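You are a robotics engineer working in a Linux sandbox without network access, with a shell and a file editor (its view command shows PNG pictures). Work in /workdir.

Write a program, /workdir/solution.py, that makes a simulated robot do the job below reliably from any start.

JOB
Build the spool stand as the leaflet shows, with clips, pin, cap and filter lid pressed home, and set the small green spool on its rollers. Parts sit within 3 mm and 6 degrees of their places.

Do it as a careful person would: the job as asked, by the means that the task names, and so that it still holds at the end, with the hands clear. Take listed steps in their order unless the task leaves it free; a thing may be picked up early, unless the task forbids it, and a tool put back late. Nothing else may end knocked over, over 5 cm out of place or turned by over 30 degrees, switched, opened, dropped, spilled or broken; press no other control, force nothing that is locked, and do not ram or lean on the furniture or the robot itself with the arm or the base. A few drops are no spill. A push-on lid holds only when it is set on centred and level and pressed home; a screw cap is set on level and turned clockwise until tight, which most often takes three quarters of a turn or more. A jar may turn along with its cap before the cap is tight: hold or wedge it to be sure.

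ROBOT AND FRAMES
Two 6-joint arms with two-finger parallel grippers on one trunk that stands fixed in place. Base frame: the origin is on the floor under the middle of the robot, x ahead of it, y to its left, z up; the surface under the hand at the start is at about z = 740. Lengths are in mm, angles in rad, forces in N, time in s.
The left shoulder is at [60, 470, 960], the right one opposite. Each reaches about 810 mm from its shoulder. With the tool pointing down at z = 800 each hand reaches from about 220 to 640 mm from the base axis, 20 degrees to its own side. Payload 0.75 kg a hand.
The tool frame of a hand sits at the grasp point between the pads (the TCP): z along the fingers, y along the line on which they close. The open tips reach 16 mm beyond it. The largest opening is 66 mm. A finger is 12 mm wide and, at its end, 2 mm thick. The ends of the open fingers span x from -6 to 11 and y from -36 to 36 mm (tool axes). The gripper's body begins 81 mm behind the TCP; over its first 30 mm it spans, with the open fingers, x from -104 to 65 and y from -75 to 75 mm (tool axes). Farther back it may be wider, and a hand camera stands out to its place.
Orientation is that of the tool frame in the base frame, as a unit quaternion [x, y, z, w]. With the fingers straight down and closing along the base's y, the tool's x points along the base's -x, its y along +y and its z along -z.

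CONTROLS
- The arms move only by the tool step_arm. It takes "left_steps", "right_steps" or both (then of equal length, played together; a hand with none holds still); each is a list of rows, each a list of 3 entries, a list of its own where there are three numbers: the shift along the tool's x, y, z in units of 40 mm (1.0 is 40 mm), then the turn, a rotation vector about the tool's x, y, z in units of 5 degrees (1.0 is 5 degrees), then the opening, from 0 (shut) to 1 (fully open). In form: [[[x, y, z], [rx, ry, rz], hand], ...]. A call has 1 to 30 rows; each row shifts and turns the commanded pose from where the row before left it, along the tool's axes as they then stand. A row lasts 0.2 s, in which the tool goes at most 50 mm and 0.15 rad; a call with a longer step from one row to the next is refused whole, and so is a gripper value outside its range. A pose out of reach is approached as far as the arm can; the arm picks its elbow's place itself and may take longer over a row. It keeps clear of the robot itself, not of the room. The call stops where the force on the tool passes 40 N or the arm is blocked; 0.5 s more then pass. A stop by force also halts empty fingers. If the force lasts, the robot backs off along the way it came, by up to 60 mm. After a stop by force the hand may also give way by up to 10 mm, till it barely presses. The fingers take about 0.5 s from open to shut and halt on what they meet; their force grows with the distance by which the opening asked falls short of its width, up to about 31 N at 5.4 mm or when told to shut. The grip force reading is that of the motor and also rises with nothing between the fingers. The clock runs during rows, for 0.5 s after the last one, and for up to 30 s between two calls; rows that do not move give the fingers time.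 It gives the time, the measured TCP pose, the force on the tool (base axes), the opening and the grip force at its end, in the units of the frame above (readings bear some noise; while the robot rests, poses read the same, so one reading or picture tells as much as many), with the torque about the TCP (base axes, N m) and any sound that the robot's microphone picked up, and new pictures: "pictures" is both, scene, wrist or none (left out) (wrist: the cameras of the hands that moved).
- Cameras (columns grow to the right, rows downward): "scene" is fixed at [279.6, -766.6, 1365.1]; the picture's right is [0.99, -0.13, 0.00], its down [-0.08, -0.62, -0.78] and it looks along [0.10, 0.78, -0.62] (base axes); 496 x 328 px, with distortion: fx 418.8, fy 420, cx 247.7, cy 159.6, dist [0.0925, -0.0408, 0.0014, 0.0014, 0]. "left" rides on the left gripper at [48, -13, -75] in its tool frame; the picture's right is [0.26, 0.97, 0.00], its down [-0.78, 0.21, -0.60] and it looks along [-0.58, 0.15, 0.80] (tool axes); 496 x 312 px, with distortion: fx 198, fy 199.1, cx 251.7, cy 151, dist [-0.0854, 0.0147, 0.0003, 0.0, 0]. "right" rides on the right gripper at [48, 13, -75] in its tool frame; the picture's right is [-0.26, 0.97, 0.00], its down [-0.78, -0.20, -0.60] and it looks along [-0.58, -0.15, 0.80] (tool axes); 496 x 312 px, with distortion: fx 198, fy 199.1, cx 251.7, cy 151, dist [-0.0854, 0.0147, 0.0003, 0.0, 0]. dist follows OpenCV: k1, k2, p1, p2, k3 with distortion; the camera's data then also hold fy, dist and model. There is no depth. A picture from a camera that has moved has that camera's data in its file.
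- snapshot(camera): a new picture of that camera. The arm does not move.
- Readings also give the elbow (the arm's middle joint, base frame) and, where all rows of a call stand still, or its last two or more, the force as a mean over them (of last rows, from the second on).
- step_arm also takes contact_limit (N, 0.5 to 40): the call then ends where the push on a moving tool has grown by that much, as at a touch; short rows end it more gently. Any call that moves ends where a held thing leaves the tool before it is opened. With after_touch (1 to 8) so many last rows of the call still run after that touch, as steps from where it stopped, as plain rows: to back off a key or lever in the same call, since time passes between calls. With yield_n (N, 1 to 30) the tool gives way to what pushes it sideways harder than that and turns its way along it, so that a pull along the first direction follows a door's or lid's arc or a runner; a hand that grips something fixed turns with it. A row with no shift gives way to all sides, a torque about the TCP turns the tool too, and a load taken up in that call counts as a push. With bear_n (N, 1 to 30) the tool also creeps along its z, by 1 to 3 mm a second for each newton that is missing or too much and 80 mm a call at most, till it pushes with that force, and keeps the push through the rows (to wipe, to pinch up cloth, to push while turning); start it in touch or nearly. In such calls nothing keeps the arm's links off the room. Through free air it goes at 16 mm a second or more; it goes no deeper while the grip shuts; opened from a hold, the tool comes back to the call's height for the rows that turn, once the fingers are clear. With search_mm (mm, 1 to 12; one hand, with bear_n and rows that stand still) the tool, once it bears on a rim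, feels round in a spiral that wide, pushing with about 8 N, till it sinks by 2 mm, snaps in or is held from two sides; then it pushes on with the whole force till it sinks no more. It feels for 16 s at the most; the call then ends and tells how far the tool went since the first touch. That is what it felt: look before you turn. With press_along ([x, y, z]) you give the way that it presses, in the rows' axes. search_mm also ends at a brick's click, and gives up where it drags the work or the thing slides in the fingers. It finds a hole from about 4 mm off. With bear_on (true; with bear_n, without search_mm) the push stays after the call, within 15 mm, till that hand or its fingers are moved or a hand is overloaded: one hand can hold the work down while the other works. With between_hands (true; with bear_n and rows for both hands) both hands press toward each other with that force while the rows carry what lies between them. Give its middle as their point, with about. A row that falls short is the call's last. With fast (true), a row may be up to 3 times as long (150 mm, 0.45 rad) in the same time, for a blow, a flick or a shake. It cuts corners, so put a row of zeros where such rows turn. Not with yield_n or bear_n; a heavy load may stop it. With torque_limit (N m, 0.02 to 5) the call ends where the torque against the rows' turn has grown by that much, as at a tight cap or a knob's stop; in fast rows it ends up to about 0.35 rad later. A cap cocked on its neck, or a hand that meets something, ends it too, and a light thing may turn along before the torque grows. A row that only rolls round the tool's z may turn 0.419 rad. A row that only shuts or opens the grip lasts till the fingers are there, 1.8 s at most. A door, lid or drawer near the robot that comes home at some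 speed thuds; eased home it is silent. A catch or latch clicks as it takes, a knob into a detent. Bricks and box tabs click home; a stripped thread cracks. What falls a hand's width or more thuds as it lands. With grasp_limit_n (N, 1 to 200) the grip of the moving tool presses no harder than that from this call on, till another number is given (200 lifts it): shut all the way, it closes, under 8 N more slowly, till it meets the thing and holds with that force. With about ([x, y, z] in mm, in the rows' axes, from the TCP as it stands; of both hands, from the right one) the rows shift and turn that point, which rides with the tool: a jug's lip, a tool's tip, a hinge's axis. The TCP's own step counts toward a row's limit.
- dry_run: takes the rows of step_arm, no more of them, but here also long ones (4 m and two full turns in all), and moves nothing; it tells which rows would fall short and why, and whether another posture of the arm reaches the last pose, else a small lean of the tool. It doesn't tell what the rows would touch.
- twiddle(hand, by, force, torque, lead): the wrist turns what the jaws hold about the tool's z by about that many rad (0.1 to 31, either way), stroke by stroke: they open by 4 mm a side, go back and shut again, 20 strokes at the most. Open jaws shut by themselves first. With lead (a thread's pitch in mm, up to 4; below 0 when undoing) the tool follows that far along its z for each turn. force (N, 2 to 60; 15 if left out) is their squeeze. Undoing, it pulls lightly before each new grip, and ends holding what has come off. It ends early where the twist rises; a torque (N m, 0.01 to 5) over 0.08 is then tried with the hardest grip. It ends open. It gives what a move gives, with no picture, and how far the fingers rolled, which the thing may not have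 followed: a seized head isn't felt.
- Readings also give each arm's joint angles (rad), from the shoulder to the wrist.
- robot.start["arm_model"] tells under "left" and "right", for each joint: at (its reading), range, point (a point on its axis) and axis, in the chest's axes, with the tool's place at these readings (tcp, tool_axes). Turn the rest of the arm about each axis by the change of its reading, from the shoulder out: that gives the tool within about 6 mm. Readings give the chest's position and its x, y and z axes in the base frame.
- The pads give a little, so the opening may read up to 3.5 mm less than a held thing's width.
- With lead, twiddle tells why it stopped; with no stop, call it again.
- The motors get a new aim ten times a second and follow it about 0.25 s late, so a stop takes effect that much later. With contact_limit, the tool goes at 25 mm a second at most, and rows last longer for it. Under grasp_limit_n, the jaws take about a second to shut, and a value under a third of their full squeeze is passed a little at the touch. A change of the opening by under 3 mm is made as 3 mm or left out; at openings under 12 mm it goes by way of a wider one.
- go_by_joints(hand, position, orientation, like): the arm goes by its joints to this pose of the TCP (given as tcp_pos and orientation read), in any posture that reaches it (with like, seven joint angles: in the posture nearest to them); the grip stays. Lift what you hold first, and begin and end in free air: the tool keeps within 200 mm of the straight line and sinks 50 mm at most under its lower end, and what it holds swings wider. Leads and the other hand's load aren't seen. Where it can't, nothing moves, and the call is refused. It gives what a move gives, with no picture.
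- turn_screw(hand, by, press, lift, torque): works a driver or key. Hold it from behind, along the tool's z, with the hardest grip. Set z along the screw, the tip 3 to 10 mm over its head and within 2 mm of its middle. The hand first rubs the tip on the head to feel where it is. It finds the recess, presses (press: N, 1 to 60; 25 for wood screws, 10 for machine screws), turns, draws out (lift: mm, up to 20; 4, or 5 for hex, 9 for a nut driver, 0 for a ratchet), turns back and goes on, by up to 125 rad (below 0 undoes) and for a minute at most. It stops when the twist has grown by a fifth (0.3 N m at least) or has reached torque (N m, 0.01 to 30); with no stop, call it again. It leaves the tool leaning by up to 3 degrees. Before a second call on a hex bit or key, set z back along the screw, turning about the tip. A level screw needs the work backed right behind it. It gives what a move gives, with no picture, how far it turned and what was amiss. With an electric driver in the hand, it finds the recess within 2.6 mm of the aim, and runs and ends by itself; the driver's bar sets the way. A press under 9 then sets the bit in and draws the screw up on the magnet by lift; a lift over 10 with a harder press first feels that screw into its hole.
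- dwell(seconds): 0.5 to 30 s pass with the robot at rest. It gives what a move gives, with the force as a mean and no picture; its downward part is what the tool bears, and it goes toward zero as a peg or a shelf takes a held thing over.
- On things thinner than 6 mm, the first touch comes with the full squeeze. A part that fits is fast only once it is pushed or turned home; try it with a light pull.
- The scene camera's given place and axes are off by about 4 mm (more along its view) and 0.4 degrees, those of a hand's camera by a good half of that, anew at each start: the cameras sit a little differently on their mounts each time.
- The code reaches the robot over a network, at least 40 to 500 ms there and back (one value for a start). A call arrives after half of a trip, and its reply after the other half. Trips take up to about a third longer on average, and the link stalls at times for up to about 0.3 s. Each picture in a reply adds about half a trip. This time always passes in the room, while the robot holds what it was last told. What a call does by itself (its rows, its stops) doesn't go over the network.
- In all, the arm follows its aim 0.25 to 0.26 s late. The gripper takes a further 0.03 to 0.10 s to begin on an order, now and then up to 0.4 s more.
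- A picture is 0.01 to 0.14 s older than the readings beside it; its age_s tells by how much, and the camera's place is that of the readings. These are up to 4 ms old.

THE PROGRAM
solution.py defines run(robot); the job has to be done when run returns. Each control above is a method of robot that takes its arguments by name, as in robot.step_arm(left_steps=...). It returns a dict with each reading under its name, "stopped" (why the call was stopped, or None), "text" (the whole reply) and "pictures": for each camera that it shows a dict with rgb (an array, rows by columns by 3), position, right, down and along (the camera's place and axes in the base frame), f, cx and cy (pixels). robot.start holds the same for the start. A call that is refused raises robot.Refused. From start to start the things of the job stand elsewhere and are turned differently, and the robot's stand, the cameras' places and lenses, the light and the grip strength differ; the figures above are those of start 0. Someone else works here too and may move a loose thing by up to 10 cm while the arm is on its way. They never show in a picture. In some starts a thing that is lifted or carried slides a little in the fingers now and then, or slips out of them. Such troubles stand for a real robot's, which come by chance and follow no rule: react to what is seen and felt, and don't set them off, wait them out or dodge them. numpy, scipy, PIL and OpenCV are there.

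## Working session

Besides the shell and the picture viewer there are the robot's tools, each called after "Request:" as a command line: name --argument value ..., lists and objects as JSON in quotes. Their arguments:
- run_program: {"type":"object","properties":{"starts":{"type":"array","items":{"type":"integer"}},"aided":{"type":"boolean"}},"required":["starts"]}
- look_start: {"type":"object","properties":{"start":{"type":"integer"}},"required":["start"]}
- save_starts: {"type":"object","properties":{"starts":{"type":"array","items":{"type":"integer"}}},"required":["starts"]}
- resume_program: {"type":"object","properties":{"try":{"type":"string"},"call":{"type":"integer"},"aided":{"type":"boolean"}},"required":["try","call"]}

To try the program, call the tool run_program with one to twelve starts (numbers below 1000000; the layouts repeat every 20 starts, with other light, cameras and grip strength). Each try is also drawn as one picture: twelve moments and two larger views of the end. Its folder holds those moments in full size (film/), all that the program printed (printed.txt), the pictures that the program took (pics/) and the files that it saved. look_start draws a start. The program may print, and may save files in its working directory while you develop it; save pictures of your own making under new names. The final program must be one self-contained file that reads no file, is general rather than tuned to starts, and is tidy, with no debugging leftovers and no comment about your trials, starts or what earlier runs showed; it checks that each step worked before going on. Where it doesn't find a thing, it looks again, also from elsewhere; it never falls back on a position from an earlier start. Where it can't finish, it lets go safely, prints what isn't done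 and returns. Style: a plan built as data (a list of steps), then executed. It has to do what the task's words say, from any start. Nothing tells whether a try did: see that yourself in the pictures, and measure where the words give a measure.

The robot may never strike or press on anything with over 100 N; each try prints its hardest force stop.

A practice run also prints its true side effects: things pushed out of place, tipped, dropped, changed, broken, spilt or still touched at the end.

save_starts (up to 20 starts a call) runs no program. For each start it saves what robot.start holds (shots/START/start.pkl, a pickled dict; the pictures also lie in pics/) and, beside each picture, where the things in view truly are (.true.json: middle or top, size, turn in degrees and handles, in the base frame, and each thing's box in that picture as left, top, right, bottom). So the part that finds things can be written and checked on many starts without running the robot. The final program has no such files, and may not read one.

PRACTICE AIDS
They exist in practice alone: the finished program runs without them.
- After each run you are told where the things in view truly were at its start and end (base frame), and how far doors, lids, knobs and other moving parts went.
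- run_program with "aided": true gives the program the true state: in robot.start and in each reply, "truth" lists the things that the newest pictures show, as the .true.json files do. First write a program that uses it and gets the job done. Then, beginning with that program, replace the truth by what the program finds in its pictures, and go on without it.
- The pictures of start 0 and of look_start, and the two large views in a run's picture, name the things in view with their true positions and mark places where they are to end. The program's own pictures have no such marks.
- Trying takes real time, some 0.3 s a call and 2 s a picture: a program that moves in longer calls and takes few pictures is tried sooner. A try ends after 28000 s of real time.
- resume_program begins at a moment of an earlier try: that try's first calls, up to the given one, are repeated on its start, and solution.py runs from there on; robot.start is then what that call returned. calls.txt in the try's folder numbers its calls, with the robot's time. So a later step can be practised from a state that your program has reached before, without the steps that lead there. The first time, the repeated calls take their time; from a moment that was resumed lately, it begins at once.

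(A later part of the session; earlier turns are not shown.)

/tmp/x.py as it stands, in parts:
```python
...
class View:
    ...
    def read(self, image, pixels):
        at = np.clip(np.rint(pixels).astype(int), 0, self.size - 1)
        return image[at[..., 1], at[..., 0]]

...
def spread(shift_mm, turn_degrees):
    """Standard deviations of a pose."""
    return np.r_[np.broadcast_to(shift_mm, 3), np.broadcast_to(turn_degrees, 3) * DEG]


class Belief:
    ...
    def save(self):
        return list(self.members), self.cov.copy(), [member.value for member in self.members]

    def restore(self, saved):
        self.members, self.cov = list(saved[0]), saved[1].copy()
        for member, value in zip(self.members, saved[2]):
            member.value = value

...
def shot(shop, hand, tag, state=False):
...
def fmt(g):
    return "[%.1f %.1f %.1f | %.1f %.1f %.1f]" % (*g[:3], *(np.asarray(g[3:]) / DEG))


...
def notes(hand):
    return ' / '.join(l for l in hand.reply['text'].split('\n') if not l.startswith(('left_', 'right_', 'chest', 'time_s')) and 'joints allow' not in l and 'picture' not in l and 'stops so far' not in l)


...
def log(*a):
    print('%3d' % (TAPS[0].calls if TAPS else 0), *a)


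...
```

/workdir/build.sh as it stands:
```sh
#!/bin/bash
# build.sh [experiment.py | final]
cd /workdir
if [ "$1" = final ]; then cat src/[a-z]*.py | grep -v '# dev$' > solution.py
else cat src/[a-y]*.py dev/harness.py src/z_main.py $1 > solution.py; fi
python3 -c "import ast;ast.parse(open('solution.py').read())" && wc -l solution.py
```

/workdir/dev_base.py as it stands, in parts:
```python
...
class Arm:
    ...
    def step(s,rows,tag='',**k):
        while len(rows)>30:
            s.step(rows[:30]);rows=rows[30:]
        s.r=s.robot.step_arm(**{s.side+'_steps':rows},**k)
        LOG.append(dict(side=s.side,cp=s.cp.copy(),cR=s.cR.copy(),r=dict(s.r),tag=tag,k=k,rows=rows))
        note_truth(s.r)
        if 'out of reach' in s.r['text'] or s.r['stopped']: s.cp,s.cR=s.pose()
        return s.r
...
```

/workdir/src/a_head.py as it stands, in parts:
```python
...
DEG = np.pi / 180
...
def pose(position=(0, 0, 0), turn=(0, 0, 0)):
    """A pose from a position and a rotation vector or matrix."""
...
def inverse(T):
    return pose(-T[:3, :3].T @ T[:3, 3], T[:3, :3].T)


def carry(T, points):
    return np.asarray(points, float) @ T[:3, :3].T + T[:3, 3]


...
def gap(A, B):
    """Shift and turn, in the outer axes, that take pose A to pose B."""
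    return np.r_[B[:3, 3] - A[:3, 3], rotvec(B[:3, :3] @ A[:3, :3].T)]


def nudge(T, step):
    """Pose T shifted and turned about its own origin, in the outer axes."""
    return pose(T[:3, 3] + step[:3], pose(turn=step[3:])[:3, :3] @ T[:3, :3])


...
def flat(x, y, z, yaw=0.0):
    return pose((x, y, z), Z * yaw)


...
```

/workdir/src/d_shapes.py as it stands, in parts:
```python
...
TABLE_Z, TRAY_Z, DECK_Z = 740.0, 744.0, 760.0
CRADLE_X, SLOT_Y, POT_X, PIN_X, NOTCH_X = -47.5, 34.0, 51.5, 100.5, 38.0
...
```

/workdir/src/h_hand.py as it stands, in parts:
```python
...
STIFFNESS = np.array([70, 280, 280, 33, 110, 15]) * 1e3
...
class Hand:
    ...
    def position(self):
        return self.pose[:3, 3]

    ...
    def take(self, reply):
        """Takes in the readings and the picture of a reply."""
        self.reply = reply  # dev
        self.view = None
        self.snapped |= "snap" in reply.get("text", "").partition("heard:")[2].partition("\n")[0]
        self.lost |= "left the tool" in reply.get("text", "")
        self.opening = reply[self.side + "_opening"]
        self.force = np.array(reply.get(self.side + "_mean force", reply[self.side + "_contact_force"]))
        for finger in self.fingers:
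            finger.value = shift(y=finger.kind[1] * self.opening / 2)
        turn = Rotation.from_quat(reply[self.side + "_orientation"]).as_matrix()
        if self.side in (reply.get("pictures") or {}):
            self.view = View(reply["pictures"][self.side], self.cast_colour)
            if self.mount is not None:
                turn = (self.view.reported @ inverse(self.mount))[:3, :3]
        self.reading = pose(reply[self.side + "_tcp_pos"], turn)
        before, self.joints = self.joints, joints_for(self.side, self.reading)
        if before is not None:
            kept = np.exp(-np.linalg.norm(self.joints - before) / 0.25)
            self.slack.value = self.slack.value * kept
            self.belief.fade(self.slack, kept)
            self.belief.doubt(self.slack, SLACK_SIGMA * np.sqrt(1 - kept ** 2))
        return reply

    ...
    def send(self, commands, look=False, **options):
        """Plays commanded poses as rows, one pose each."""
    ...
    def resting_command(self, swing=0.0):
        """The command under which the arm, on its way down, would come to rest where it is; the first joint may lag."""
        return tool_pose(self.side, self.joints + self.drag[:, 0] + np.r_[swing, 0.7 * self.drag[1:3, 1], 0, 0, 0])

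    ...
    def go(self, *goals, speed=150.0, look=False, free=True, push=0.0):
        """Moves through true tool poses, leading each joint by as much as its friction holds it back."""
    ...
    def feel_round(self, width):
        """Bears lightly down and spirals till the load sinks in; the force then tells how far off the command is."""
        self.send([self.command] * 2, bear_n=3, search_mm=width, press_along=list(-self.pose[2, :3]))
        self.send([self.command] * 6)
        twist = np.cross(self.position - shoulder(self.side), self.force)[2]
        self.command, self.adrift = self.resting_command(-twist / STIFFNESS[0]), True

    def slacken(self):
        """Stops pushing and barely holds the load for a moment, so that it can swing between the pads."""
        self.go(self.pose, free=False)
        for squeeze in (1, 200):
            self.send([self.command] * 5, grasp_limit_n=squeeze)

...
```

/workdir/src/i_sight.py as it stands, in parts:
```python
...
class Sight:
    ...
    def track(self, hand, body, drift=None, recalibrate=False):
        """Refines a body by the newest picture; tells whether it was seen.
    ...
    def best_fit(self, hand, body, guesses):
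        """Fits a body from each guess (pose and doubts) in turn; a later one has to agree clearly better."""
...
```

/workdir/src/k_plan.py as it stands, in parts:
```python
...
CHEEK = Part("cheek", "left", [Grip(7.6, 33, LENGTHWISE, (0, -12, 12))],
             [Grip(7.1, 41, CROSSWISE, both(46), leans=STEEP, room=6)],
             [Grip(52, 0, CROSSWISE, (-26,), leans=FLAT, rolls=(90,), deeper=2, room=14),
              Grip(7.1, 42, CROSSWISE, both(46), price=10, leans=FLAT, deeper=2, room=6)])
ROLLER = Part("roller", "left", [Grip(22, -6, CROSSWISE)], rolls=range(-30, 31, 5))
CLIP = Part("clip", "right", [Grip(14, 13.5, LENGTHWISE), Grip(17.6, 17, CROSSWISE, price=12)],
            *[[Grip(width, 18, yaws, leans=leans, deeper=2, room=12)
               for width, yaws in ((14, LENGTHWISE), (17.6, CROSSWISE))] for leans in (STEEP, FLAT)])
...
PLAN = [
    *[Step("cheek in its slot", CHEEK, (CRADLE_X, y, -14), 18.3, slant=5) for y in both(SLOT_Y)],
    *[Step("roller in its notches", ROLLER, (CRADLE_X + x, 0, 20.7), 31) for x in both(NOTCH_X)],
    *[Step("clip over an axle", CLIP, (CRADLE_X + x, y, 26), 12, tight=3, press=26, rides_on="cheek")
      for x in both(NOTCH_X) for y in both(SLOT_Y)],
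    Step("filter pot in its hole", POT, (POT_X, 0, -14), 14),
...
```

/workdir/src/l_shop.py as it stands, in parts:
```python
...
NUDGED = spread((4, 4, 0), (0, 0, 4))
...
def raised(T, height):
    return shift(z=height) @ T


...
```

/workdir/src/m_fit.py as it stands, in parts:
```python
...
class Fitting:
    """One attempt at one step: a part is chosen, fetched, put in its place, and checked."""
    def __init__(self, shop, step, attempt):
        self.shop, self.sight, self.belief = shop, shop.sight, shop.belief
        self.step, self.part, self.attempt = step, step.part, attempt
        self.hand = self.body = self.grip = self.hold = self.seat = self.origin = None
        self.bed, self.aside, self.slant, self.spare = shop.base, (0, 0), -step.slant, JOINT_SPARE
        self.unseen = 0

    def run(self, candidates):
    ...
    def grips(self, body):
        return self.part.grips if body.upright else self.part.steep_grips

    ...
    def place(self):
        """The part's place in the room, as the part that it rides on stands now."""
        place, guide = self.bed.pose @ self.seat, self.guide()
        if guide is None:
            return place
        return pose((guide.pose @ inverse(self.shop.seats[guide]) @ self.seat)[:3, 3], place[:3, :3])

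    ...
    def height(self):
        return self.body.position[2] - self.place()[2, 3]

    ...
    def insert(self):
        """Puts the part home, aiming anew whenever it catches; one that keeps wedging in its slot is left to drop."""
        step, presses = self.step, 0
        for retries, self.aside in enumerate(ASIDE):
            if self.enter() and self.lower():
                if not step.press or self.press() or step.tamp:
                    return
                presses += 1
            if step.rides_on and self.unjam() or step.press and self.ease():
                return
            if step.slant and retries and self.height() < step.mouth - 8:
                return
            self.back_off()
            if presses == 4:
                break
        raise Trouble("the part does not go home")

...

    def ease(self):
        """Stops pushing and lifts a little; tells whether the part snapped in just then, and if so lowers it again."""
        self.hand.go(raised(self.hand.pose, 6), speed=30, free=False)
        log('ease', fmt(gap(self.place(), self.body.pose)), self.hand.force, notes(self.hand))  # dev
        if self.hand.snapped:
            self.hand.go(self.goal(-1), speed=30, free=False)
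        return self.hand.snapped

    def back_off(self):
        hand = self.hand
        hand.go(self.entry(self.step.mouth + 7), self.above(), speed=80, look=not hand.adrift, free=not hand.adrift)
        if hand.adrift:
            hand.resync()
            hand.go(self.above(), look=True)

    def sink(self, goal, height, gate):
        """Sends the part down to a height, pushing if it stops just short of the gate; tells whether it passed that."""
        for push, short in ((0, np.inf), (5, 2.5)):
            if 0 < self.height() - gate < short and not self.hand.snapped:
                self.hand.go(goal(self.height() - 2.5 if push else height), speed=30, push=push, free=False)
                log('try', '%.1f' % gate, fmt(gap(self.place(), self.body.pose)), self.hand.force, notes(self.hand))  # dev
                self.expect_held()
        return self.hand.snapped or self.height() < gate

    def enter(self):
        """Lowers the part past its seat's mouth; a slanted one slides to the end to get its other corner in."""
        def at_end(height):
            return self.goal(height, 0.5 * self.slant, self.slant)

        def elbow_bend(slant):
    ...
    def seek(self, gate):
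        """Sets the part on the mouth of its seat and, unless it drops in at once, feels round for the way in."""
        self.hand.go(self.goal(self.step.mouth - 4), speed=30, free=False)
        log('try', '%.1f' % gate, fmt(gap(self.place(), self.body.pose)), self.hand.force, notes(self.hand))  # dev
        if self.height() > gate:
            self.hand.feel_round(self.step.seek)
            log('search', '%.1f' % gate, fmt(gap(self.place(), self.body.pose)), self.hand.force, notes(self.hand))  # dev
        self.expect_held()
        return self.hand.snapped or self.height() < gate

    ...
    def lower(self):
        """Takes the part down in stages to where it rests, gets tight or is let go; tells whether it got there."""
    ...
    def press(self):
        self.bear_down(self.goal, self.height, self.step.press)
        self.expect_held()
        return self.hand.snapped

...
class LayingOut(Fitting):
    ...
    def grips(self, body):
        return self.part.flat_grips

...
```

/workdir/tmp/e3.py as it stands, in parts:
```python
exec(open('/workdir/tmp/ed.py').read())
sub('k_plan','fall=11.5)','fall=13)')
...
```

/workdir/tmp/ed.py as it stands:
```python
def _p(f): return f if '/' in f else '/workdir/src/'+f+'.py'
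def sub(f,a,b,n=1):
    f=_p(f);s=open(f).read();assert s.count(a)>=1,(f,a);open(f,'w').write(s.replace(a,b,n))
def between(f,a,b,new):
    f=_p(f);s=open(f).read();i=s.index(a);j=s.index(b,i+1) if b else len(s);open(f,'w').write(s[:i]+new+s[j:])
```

View /workdir/tmp/mont.png

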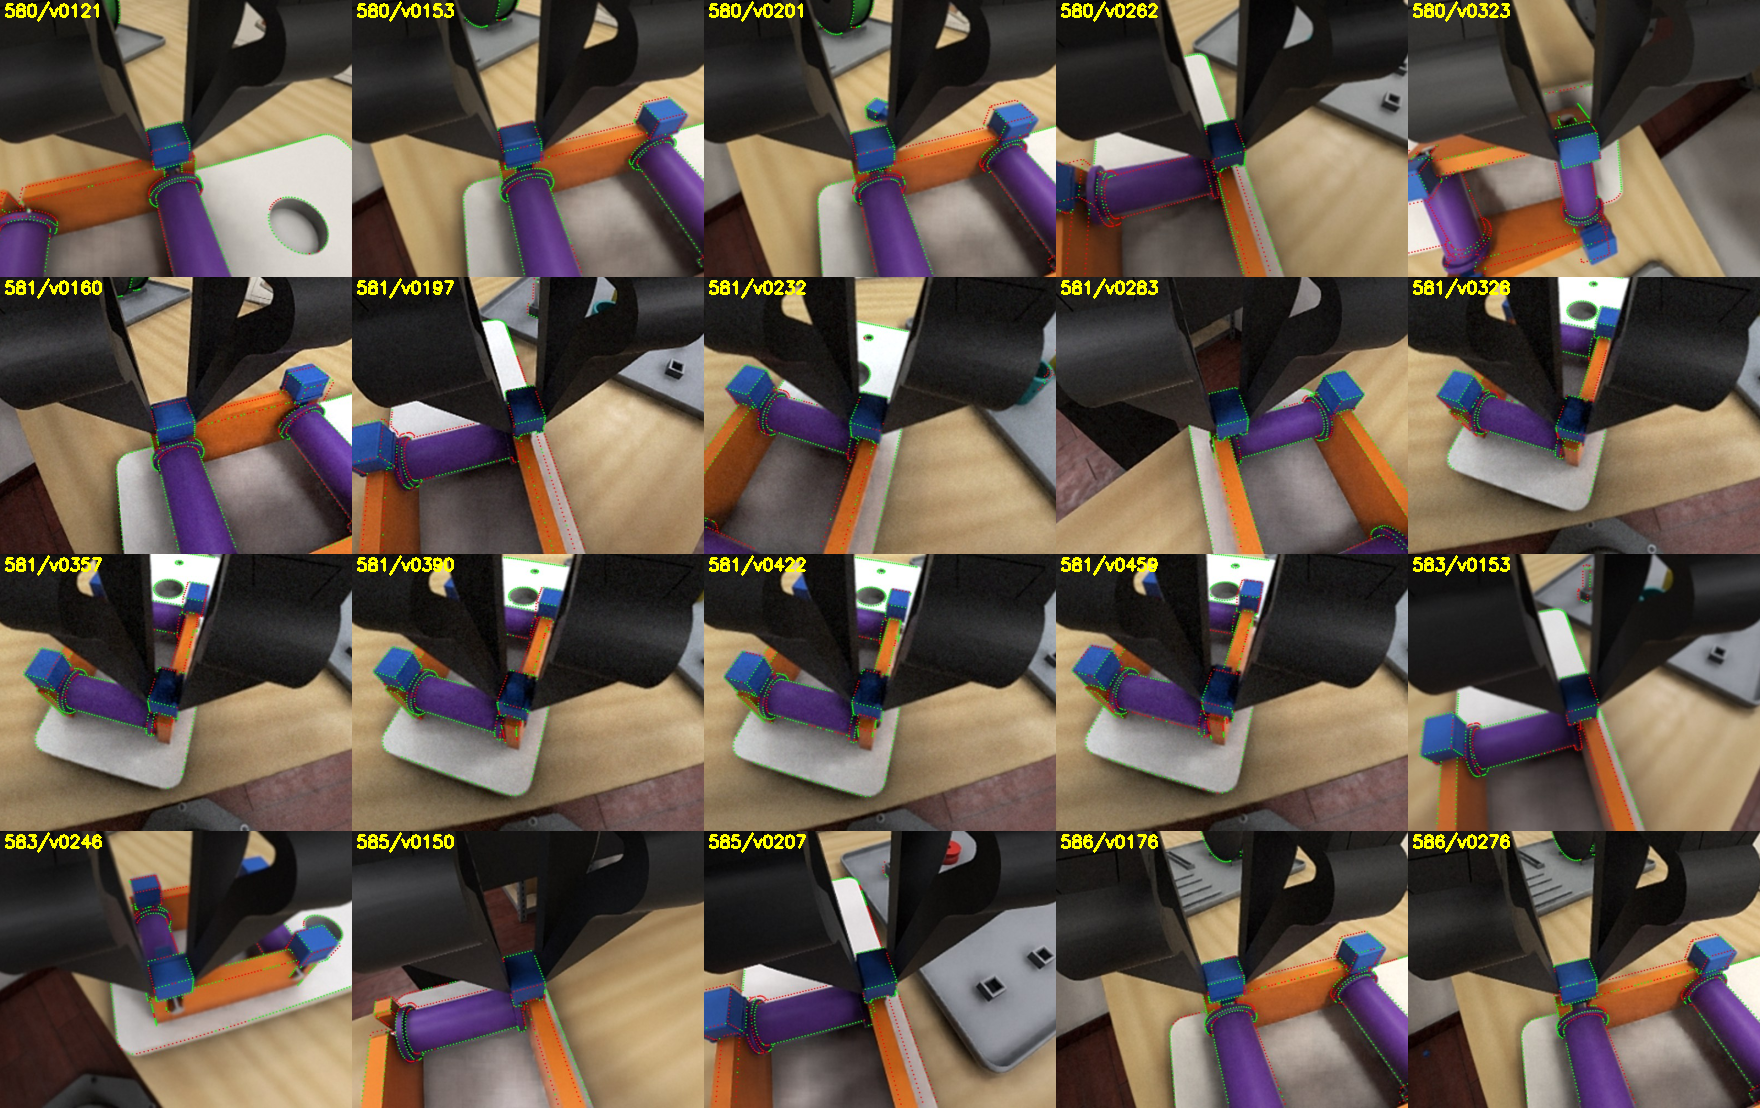

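```bash
cd /workdir && cp -r src old/src_075 && python3 - <<'E'
exec(open('/workdir/tmp/ed.py').read())
between('m_fit','    def ease(self):','    def back_off(self):','''    def ease(self):
        """Lifts the part a little, anew while it drags others up; tells whether it snapped in just then after all."""
        hand, low = self.hand, self.hand.pose
        under = [body for body in self.shop.seats if self.step.rides_on and self.height() < self.step.mouth - 2
                 and np.linalg.norm((body.value - self.seat)[:2, 3]) < 1.2 * NOTCH_X]
        for _ in range(4):
            hand.go(raised(low, 9), speed=30, look=bool(under), free=False)
            log('ease', fmt(gap(self.place(), self.body.pose)), self.hand.force, notes(self.hand))  # dev
            if hand.snapped or not any(self.tipped(body, hand.position[2] - low[2, 3]) for body in under):
                break
            hand.go(low, speed=30, free=False)
            hand.slacken()
        if hand.snapped:
            hand.go(self.goal(-1), speed=30, free=False)
        return hand.snapped

    def tipped(self, body, lift):
        """Whether the newest picture shows a seated part's end, under the held one, raised by about this much."""
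        saved, seat, spot = self.belief.save(), body.value, self.seat[:3, 3]
        out = (spot - seat[:3, 3]) * (1, 1, 0)
        guesses = seat, nudge(seat, np.r_[Z, np.cross(out, Z) / (out @ out)] * lift / 2)
        self.sight.track(self.hand, self.shop.base, NUDGED)
        self.sight.best_fit(self.hand, body, [(guess, {body: spread(1, 1.5)}) for guess in guesses])
        rise = (carry(body.value @ inverse(seat), spot) - spot)[2]
        log('tipped', body.kind, '%.1f of %.1f, %.2f' % (rise, lift, self.sight.worth))  # dev
        self.belief.restore(saved)
        return rise > max(lift / 2, 3)

''')
sub('h_hand','''        """Bears lightly down and spirals till the load sinks in; the force then tells how far off the command is."""
        self.send([self.command] * 2, bear_n=3, search_mm=width, press_along=list(-self.pose[2, :3]))
        self.send([self.command] * 6)
''','''        """Bears lightly down and spirals; tells whether the load sank in. The force shows how far off the command is."""
        self.send([self.command] * 2, bear_n=3, search_mm=width, press_along=list(-self.pose[2, :3]))
        sank = "it sank" in self.text
        self.send([self.command] * 6)
''')
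sub('h_hand','''self.resting_command(-twist / STIFFNESS[0]), True
''','''self.resting_command(-twist / STIFFNESS[0]), True
        return sank
''')
sub('h_hand','''        self.view = None
        self.snapped |= "snap" in reply.get("text", "").partition("heard:")[2].partition("\\n")[0]
        self.lost |= "left the tool" in reply.get("text", "")
''','''        self.view, self.text = None, reply.get("text", "")
        self.snapped |= "snap" in self.text.partition("heard:")[2].partition("\\n")[0]
        self.lost |= "left the tool" in self.text
''')
sub('m_fit','''        if self.height() > gate:
            self.hand.feel_round(self.step.seek)
            log('search', '%.1f' % gate, fmt(gap(self.place(), self.body.pose)), self.hand.force, notes(self.hand))  # dev
''','''        self.sure = self.height() < gate or self.hand.feel_round(self.step.seek)
        log('search', self.sure, '%.1f' % gate, fmt(gap(self.place(), self.body.pose)), self.hand.force, notes(self.hand))  # dev
''')
sub('m_fit','self.press() or step.tamp:','self.press() or step.tamp and self.sure:')
sub('m_fit','        self.unseen = 0\n','        self.unseen, self.sure = 0, True\n')
E
grep -n "def nudge" -A6 src/a_head.py
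cat > tmp/x_clip2.py <<'E'


PLAN[:] = [s for s in PLAN if s.part in (CHEEK, ROLLER, CLIP)]
RNG = np.random.default_rng()
ATTEMPTS = 2


def true_state(f, tag):
    h = f.hand
    T = h.reply.get('truth') or []
    b = [t for t in T if t['name'] == 'spool stand base']
    if not b: return log('TRUE', tag, 'nobase')
    B = inverse(flat(*b[0]['centre'][:2], DECK_Z, b[0]['yaw'] * DEG))
    s = f.seat[:3, 3]
    near = lambda name, p: min(((carry(B, np.array(t['centre'])) - p, t) for t in T if t['name'] == name), key=lambda a: np.linalg.norm(a[0]), default=(np.full(3, 99.), {}))
    c, k, r = near('axle clip', s + (0, 0, 12)), near('side cheek', np.array([CRADLE_X, s[1], 12])), near('spool roller', np.array([s[0], 0, 20]))
    log('TRUE', tag, 'clip', c[0], c[1].get('tilt'), 'cheek %.0f' % k[0][2], k[1].get('tilt'), 'roller %.0f' % r[0][2], r[1].get('tilt'), 'h %.1f' % f.height())
    shot(f.shop, h, 'clip_' + tag, True)


_insert, _tipped, _goal, _back = Fitting.insert, Fitting.tipped, Fitting.goal, Fitting.back_off
Fitting.pitch = 0


def goal(self, height, along=0.0, slant=0.0):
    return _goal(self, height, along, slant + self.pitch)


def tipped(self, body, lift):
    if body.kind == 'cheek': true_state(self, 'eased')
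    return _tipped(self, body, lift)


def back_off(self):
    _back(self)
    if self.part is CLIP: true_state(self, 'backed')


def insert(self):
    if self.part is not CLIP: return _insert(self)
    for retries in range(2):
        self.pitch = RNG.uniform(3, 6) * RNG.choice([-1, 1]) * (retries == 0)
        a = RNG.uniform(0.6, 1.6) * RNG.choice([-1, 1]), RNG.uniform(-0.5, 0.5)
        self.aside = a if self.grip is not CLIP.grips[0] else a[::-1]
        log('aside', np.round(self.aside, 1), 'pitch %.1f' % self.pitch)
        self.enter() and self.lower()
        self.hand.snapped or self.ease()
        if self.hand.snapped: break
        self.back_off()
    self.pitch = 0
    self.hand.snapped or _insert(self)
    if RNG.random() < 0.4:
        low = self.hand.pose
        self.hand.go(raised(low, 9), speed=30, look=True, free=False)
        log('SNAPPED LIFT')
        [self.tipped(body, self.hand.position[2] - low[2, 3]) for body in self.shop.seats if np.linalg.norm((body.value - self.seat)[:2, 3]) < 1.2 * NOTCH_X]
        self.hand.go(self.goal(-1), speed=30, free=False)


Fitting.insert, Fitting.tipped, Fitting.goal, Fitting.back_off = insert, tipped, goal, back_off
E
./build.sh tmp/x_clip2.py
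```

```text
57:def nudge(T, step):
58-    """Pose T shifted and turned about its own origin, in the outer axes."""
59-    return pose(T[:3, 3] + step[:3], pose(turn=step[3:])[:3, :3] @ T[:3, :3])
60-
61-
62-def heading(T):
63-    return np.arctan2(T[1, 0], T[0, 0])
2464 solution.py
```

Request:
run_program --starts '[580,581,583,585,586,588,590,591]' --aided true

```text
start 580: the program ran to its end; ended at 677 s after 283 calls; force stops 0; side effects: none; picture: runs/080_start580/film.png
truly, at the start (base frame, mm): spool stand base middle [432.0, 56.0, 750.0], turned 91.0 degrees; side cheek middle [369.0, 394.0, 770.0], turned -84.0 degrees; spool roller middle [399.0, 308.0, 758.0], turned -84.0 degrees; side cheek middle [429.0, 400.0, 770.0], turned -84.0 degrees; spool roller middle [405.0, 253.0, 758.0], turned -84.0 degrees; filter pot middle [434.0, -185.0, 761.0], turned -75.0 degrees; filter wad middle [452.0, -253.0, 759.0], turned -75.0 degrees; guide pulley middle [524.0, -234.0, 751.0], turned -75.0 degrees; small green spool middle [519.0, 357.0, 814.0], turned -84.0 degrees; axle clip middle [360.0, -199.0, 756.0], turned -75.0 degrees; axle clip middle [374.0, -252.0, 756.0], turned -75.0 degrees; axle clip middle [388.0, -305.0, 756.0], turned -75.0 degrees; axle clip middle [402.0, -358.0, 756.0], turned -75.0 degrees; filter lid middle [471.0, -325.0, 752.0], turned -75.0 degrees; pulley pin middle [507.0, -166.0, 764.0], turned -75.0 degrees; pin cap middle [543.0, -306.0, 751.0], turned -75.0 degrees
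truly, at the end (base frame, mm): spool stand base middle [422.0, -12.0, 750.0], turned -25.0 degrees; side cheek middle [365.0, -23.0, 772.0], turned -25.0 degrees; spool roller middle [345.0, 25.0, 780.0], turned -25.0 degrees; side cheek middle [394.0, 39.0, 772.0], turned 155.0 degrees; spool roller middle [414.0, -8.0, 780.0], turned 155.0 degrees; filter pot middle [433.0, -185.0, 761.0], turned -75.0 degrees; filter wad middle [451.0, -253.0, 759.0], turned -75.0 degrees; guide pulley middle [523.0, -234.0, 751.0], turned -75.0 degrees; small green spool middle [519.0, 358.0, 814.0], turned -84.0 degrees; axle clip middle [399.0, -39.0, 798.0], turned 155.0 degrees; axle clip middle [330.0, -7.0, 798.0], turned 156.0 degrees; axle clip middle [359.0, 55.0, 798.0], turned -24.0 degrees; axle clip middle [428.0, 23.0, 798.0], turned -25.0 degrees; filter lid middle [469.0, -325.0, 752.0], turned -75.0 degrees; pulley pin middle [505.0, -166.0, 764.0], turned -75.0 degrees; pin cap middle [542.0, -307.0, 751.0], turned -75.0 degrees

start 581: the program ran to its end; ended at 681 s after 374 calls; force stops 0; side effects: none; picture: runs/080_start581/film.png
truly, at the start (base frame, mm): spool stand base middle [476.0, 100.0, 750.0], turned -74.0 degrees; side cheek middle [331.0, 474.0, 770.0], turned -85.0 degrees; spool roller middle [359.0, 387.0, 758.0], turned -85.0 degrees; side cheek middle [391.0, 479.0, 770.0], turned -85.0 degrees; spool roller middle [364.0, 333.0, 758.0], turned -85.0 degrees; filter pot middle [389.0, -148.0, 761.0], turned -75.0 degrees; filter wad middle [407.0, -215.0, 759.0], turned -75.0 degrees; guide pulley middle [480.0, -195.0, 751.0], turned -75.0 degrees; small green spool middle [480.0, 434.0, 814.0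], turned -85.0 degrees; axle clip middle [315.0, -163.0, 756.0], turned -75.0 degrees; axle clip middle [330.0, -216.0, 756.0], turned -75.0 degrees; axle clip middle [344.0, -269.0, 756.0], turned -75.0 degrees; axle clip middle [359.0, -322.0, 756.0], turned -75.0 degrees; filter lid middle [427.0, -287.0, 752.0], turned -75.0 degrees; pulley pin middle [461.0, -128.0, 764.0], turned -75.0 degrees; pin cap middle [500.0, -267.0, 751.0], turned -75.0 degrees
truly, at the end (base frame, mm): spool stand base middle [378.0, -11.0, 750.0], turned 0.0 degrees; side cheek middle [319.0, -84.0, 754.0], turned -178.0 degrees; spool roller middle [289.0, -13.0, 777.0], turned -7.0 degrees; side cheek middle [330.0, 24.0, 772.0], turned -180.0 degrees; spool roller middle [364.0, -11.0, 777.0], turned 174.0 degrees; filter pot middle [398.0, -145.0, 761.0], turned -74.0 degrees; filter wad middle [417.0, -212.0, 759.0], turned -74.0 degrees; guide pulley middle [489.0, -191.0, 751.0], turned -74.0 degrees; small green spool middle [481.0, 435.0, 814.0], turned -85.0 degrees; axle clip middle [316.0, 119.0, 749.0], turned -108.0 degrees; axle clip middle [293.0, 25.0, 799.0], turned -180.0 degrees; axle clip middle [343.0, -265.0, 756.0], turned -73.0 degrees; axle clip middle [371.0, -319.0, 756.0], turned -74.0 degrees; filter lid middle [438.0, -284.0, 752.0], turned -74.0 degrees; pulley pin middle [469.0, -124.0, 764.0], turned -74.0 degrees; pin cap middle [510.0, -263.0, 751.0], turned -74.0 degrees

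start 583: the program ran to its end; ended at 503 s after 247 calls; force stops 0; side effects: none; picture: runs/080_start583/film.png
truly, at the start (base frame, mm): spool stand base middle [486.0, 37.0, 750.0], turned 67.0 degrees; side cheek middle [345.0, 430.0, 770.0], turned -87.0 degrees; spool roller middle [369.0, 342.0, 758.0], turned -87.0 degrees; side cheek middle [405.0, 433.0, 770.0], turned -87.0 degrees; spool roller middle [372.0, 287.0, 758.0], turned -87.0 degrees; filter pot middle [432.0, -186.0, 761.0], turned -80.0 degrees; filter wad middle [443.0, -255.0, 759.0], turned -80.0 degrees; guide pulley middle [517.0, -242.0, 751.0], turned -80.0 degrees; small green spool middle [493.0, 383.0, 814.0], turned -87.0 degrees; axle clip middle [357.0, -193.0, 756.0], turned -80.0 degrees; axle clip middle [366.0, -247.0, 756.0], turned -80.0 degrees; axle clip middle [375.0, -302.0, 756.0], turned -80.0 degrees; axle clip middle [384.0, -356.0, 756.0], turned -80.0 degrees; filter lid middle [456.0, -329.0, 752.0], turned -80.0 degrees; pulley pin middle [506.0, -173.0, 764.0], turned -80.0 degrees; pin cap middle [530.0, -316.0, 751.0], turned -80.0 degrees
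truly, at the end (base frame, mm): spool stand base middle [423.0, -19.0, 750.0], turned -28.0 degrees; side cheek middle [366.0, -27.0, 772.0], turned -28.0 degrees; spool roller middle [348.0, 21.0, 780.0], turned -28.0 degrees; side cheek middle [398.0, 33.0, 772.0], turned 152.0 degrees; spool roller middle [415.0, -14.0, 780.0], turned 152.0 degrees; filter pot middle [431.0, -187.0, 761.0], turned -80.0 degrees; filter wad middle [443.0, -256.0, 759.0], turned -80.0 degrees; guide pulley middle [517.0, -243.0, 751.0], turned -80.0 degrees; small green spool middle [492.0, 383.0, 814.0], turned -87.0 degrees; axle clip middle [399.0, -45.0, 798.0], turned 152.0 degrees; axle clip middle [332.0, -9.0, 798.0], turned 153.0 degrees; axle clip middle [364.0, 51.0, 798.0], turned -28.0 degrees; axle clip middle [431.0, 15.0, 798.0], turned -28.0 degrees; filter lid middle [456.0, -330.0, 752.0], turned -80.0 degrees; pulley pin middle [505.0, -174.0, 764.0], turned -80.0 degrees; pin cap middle [530.0, -317.0, 751.0], turned -80.0 degrees

start 585: the program ran to its end; ended at 587 s after 253 calls; force stops 0; side effects: none; picture: runs/080_start585/film.png
truly, at the start (base frame, mm): spool stand base middle [409.0, 137.0, 750.0], turned -95.0 degrees; side cheek middle [311.0, 520.0, 770.0], turned -86.0 degrees; spool roller middle [337.0, 433.0, 758.0], turned -86.0 degrees; side cheek middle [371.0, 524.0, 770.0], turned -86.0 degrees; spool roller middle [341.0, 378.0, 758.0], turned -86.0 degrees; filter pot middle [420.0, -88.0, 761.0], turned -87.0 degrees; filter wad middle [424.0, -158.0, 759.0], turned -87.0 degrees; guide pulley middle [499.0, -154.0, 751.0], turned -87.0 degrees; small green spool middle [459.0, 476.0, 814.0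], turned -86.0 degrees; axle clip middle [345.0, -87.0, 756.0], turned -87.0 degrees; axle clip middle [348.0, -142.0, 756.0], turned -87.0 degrees; axle clip middle [351.0, -197.0, 756.0], turned -87.0 degrees; axle clip middle [353.0, -252.0, 756.0], turned -87.0 degrees; filter lid middle [428.0, -233.0, 752.0], turned -87.0 degrees; pin cap middle [502.0, -229.0, 751.0], turned -87.0 degrees; spool stand fittings tray middle [429.0, -168.0, 748.0], turned -87.0 degrees
truly, at the end (base frame, mm): spool stand base middle [368.0, 26.0, 750.0], turned -8.0 degrees; side cheek middle [316.0, -1.0, 772.0], turned 171.0 degrees; spool roller middle [284.0, 39.0, 780.0], turned -8.0 degrees; side cheek middle [326.0, 67.0, 772.0], turned 172.0 degrees; spool roller middle [359.0, 28.0, 780.0], turned 171.0 degrees; filter pot middle [423.0, -88.0, 761.0], turned -88.0 degrees; filter wad middle [425.0, -158.0, 759.0], turned -88.0 degrees; guide pulley middle [500.0, -156.0, 751.0], turned -88.0 degrees; small green spool middle [459.0, 477.0, 814.0], turned -86.0 degrees; axle clip middle [364.0, 61.0, 798.0], turned -9.0 degrees; axle clip middle [288.0, 72.0, 798.0], turned -9.0 degrees; axle clip middle [354.0, -7.0, 798.0], turned 171.0 degrees; axle clip middle [278.0, 5.0, 798.0], turned 170.0 degrees; filter lid middle [427.0, -233.0, 752.0], turned -88.0 degrees; pulley pin middle [498.0, -86.0, 764.0], turned -88.0 degrees; pin cap middle [502.0, -231.0, 751.0], turned -88.0 degrees

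start 586: the program ran to its end; ended at 576 s after 309 calls; force stops 0; side effects: none; picture: runs/080_start586/film.png
truly, at the start (base frame, mm): spool stand base middle [450.0, 57.0, 750.0], turned 21.0 degrees; side cheek middle [402.0, 399.0, 770.0], turned -88.0 degrees; spool roller middle [425.0, 311.0, 758.0], turned -88.0 degrees; side cheek middle [461.0, 401.0, 770.0], turned -88.0 degrees; spool roller middle [427.0, 256.0, 758.0], turned -88.0 degrees; filter pot middle [485.0, -136.0, 761.0], turned -96.0 degrees; filter wad middle [478.0, -206.0, 759.0], turned -96.0 degrees; guide pulley middle [553.0, -214.0, 751.0], turned -96.0 degrees; small green spool middle [548.0, 351.0, 814.0], turned -88.0 degrees; axle clip middle [411.0, -123.0, 756.0], turned -96.0 degrees; axle clip middle [406.0, -178.0, 756.0], turned -96.0 degrees; axle clip middle [400.0, -233.0, 756.0], turned -96.0 degrees; axle clip middle [394.0, -288.0, 756.0], turned -96.0 degrees; filter lid middle [470.0, -280.0, 752.0], turned -96.0 degrees; pulley pin middle [560.0, -144.0, 764.0], turned -96.0 degrees; pin cap middle [545.0, -288.0, 751.0], turned -96.0 degrees
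truly, at the end (base frame, mm): spool stand base middle [414.0, 0.0, 750.0], turned -24.0 degrees; side cheek middle [357.0, -11.0, 772.0], turned -24.0 degrees; spool roller middle [336.0, 35.0, 780.0], turned -24.0 degrees; side cheek middle [385.0, 51.0, 772.0], turned 156.0 degrees; spool roller middle [406.0, 5.0, 780.0], turned 156.0 degrees; filter pot middle [483.0, -140.0, 761.0], turned -95.0 degrees; filter wad middle [476.0, -210.0, 759.0], turned -95.0 degrees; guide pulley middle [550.0, -217.0, 751.0], turned -95.0 degrees; small green spool middle [548.0, 351.0, 814.0], turned -88.0 degrees; axle clip middle [392.0, -27.0, 798.0], turned 157.0 degrees; axle clip middle [322.0, 5.0, 798.0], turned 155.0 degrees; axle clip middle [350.0, 66.0, 798.0], turned -24.0 degrees; axle clip middle [420.0, 35.0, 798.0], turned -24.0 degrees; filter lid middle [469.0, -284.0, 752.0], turned -95.0 degrees; pin cap middle [543.0, -291.0, 751.0], turned -95.0 degrees; spool stand parts tray middle [488.0, 348.0, 746.0], turned -88.0 degrees

start 588: the program ran to its end; ended at 630 s after 284 calls; force stops 0; side effects: none; picture: runs/080_start588/film.png
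truly, at the start (base frame, mm): spool stand base middle [447.0, 13.0, 750.0], turned 153.0 degrees; side cheek middle [361.0, 335.0, 770.0], turned -80.0 degrees; spool roller middle [396.0, 251.0, 758.0], turned -80.0 degrees; side cheek middle [420.0, 346.0, 770.0], turned -80.0 degrees; spool roller middle [406.0, 197.0, 758.0], turned -80.0 degrees; filter pot middle [433.0, -193.0, 761.0], turned -82.0 degrees; filter wad middle [442.0, -263.0, 759.0], turned -82.0 degrees; guide pulley middle [517.0, -253.0, 751.0], turned -82.0 degrees; small green spool middle [513.0, 309.0, 814.0], turned -80.0 degrees; axle clip middle [358.0, -198.0, 756.0], turned -82.0 degrees; axle clip middle [365.0, -253.0, 756.0], turned -82.0 degrees; axle clip middle [373.0, -307.0, 756.0], turned -82.0 degrees; axle clip middle [380.0, -362.0, 756.0], turned -82.0 degrees; filter lid middle [452.0, -337.0, 752.0], turned -82.0 degrees; pulley pin middle [507.0, -183.0, 764.0], turned -82.0 degrees; pin cap middle [527.0, -327.0, 751.0], turned -82.0 degrees
truly, at the end (base frame, mm): spool stand base middle [433.0, -26.0, 750.0], turned -31.0 degrees; side cheek middle [375.0, -30.0, 772.0], turned -31.0 degrees; spool roller middle [360.0, 18.0, 780.0], turned -32.0 degrees; side cheek middle [410.0, 28.0, 772.0], turned -31.0 degrees; spool roller middle [426.0, -20.0, 780.0], turned 148.0 degrees; filter pot middle [430.0, -195.0, 761.0], turned -82.0 degrees; filter wad middle [439.0, -264.0, 759.0], turned -82.0 degrees; guide pulley middle [513.0, -254.0, 751.0], turned -82.0 degrees; small green spool middle [513.0, 309.0, 814.0], turned -80.0 degrees; axle clip middle [408.0, -50.0, 798.0], turned 149.0 degrees; axle clip middle [342.0, -11.0, 798.0], turned 148.0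 degrees; axle clip middle [378.0, 47.0, 798.0], turned -31.0 degrees; axle clip middle [443.0, 8.0, 798.0], turned -31.0 degrees; filter lid middle [449.0, -338.0, 752.0], turned -82.0 degrees; pulley pin middle [504.0, -185.0, 764.0], turned -82.0 degrees; pin cap middle [523.0, -329.0, 751.0], turned -82.0 degrees

start 590: the program ran to its end; ended at 836 s after 419 calls; force stops 0; side effects: none; picture: runs/080_start590/film.png
truly, at the start (base frame, mm): spool stand base middle [416.0, 19.0, 750.0], turned 26.0 degrees; side cheek middle [348.0, 370.0, 770.0], turned -95.0 degrees; spool roller middle [359.0, 280.0, 758.0], turned -95.0 degrees; side cheek middle [407.0, 364.0, 770.0], turned -95.0 degrees; spool roller middle [354.0, 225.0, 758.0], turned -95.0 degrees; filter pot middle [394.0, -228.0, 761.0], turned -77.0 degrees; filter wad middle [410.0, -296.0, 759.0], turned -77.0 degrees; guide pulley middle [483.0, -279.0, 751.0], turned -77.0 degrees; small green spool middle [487.0, 303.0, 814.0], turned -95.0 degrees; axle clip middle [320.0, -240.0, 756.0], turned -77.0 degrees; axle clip middle [333.0, -294.0, 756.0], turned -77.0 degrees; axle clip middle [345.0, -347.0, 756.0], turned -77.0 degrees; axle clip middle [358.0, -401.0, 756.0], turned -77.0 degrees; filter lid middle [428.0, -369.0, 752.0], turned -77.0 degrees; pulley pin middle [467.0, -211.0, 764.0], turned -77.0 degrees; pin cap middle [501.0, -352.0, 751.0], turned -77.0 degrees
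truly, at the end (base frame, mm): spool stand base middle [383.0, -23.0, 750.0], turned -25.0 degrees; side cheek middle [307.0, -77.0, 753.0], turned -30.0 degrees; spool roller middle [308.0, 12.0, 777.0], turned -21.0 degrees; side cheek middle [354.0, 28.0, 772.0], turned 155.0 degrees; spool roller middle [376.0, -20.0, 777.0], turned 160.0 degrees; filter pot middle [393.0, -229.0, 761.0], turned -76.0 degrees; filter wad middle [409.0, -297.0, 759.0], turned -76.0 degrees; guide pulley middle [482.0, -279.0, 751.0], turned -76.0 degrees; small green spool middle [487.0, 304.0, 814.0], turned -96.0 degrees; axle clip middle [389.0, 14.0, 799.0], turned -24.0 degrees; axle clip middle [318.0, 42.0, 799.0], turned -23.0 degrees; axle clip middle [352.0, -75.0, 763.0], turned 150.0 degrees; axle clip middle [357.0, -402.0, 756.0], turned -76.0 degrees; filter lid middle [426.0, -370.0, 752.0], turned -76.0 degrees; pulley pin middle [465.0, -211.0, 764.0], turned -76.0 degrees; pin cap middle [499.0, -352.0, 751.0], turned -76.0 degrees

start 591: the program ran to its end; ended at 546 s after 236 calls; force stops 0; side effects: none; picture: runs/080_start591/film.png
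truly, at the start (base frame, mm): spool stand base middle [473.0, 44.0, 750.0], turned -91.0 degrees; side cheek middle [366.0, 410.0, 770.0], turned -95.0 degrees; spool roller middle [378.0, 320.0, 758.0], turned -95.0 degrees; side cheek middle [425.0, 405.0, 770.0], turned -95.0 degrees; spool roller middle [374.0, 265.0, 758.0], turned -95.0 degrees; filter pot middle [446.0, -149.0, 761.0], turned -87.0 degrees; filter wad middle [450.0, -219.0, 759.0], turned -87.0 degrees; guide pulley middle [525.0, -215.0, 751.0], turned -87.0 degrees; small green spool middle [506.0, 345.0, 814.0], turned -95.0 degrees; axle clip middle [371.0, -148.0, 756.0], turned -87.0 degrees; axle clip middle [374.0, -203.0, 756.0], turned -87.0 degrees; axle clip middle [377.0, -258.0, 756.0], turned -87.0 degrees; axle clip middle [380.0, -313.0, 756.0], turned -87.0 degrees; filter lid middle [454.0, -294.0, 752.0], turned -87.0 degrees; pulley pin middle [521.0, -145.0, 764.0], turned -87.0 degrees; pin cap middle [529.0, -290.0, 751.0], turned -87.0 degrees
truly, at the end (base frame, mm): spool stand base middle [421.0, -3.0, 750.0], turned -25.0 degrees; side cheek middle [364.0, -14.0, 772.0], turned -25.0 degrees; spool roller middle [344.0, 34.0, 780.0], turned -25.0 degrees; side cheek middle [393.0, 48.0, 772.0], turned 155.0 degrees; spool roller middle [412.0, 2.0, 780.0], turned 155.0 degrees; filter pot middle [445.0, -151.0, 761.0], turned -87.0 degrees; filter wad middle [448.0, -221.0, 759.0], turned -87.0 degrees; guide pulley middle [523.0, -216.0, 751.0], turned -87.0 degrees; small green spool middle [506.0, 345.0, 814.0], turned -95.0 degrees; axle clip middle [398.0, -30.0, 798.0], turned 155.0 degrees; axle clip middle [358.0, 64.0, 798.0], turned -25.0 degrees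; axle clip middle [427.0, 32.0, 798.0], turned -25.0 degrees; axle clip middle [329.0, 2.0, 798.0], turned 155.0 degrees; filter lid middle [453.0, -295.0, 752.0], turned -87.0 degrees; pin cap middle [527.0, -291.0, 751.0], turned -87.0 degrees; spool stand parts tray middle [446.0, 348.0, 746.0], turned -95.0 degrees
```

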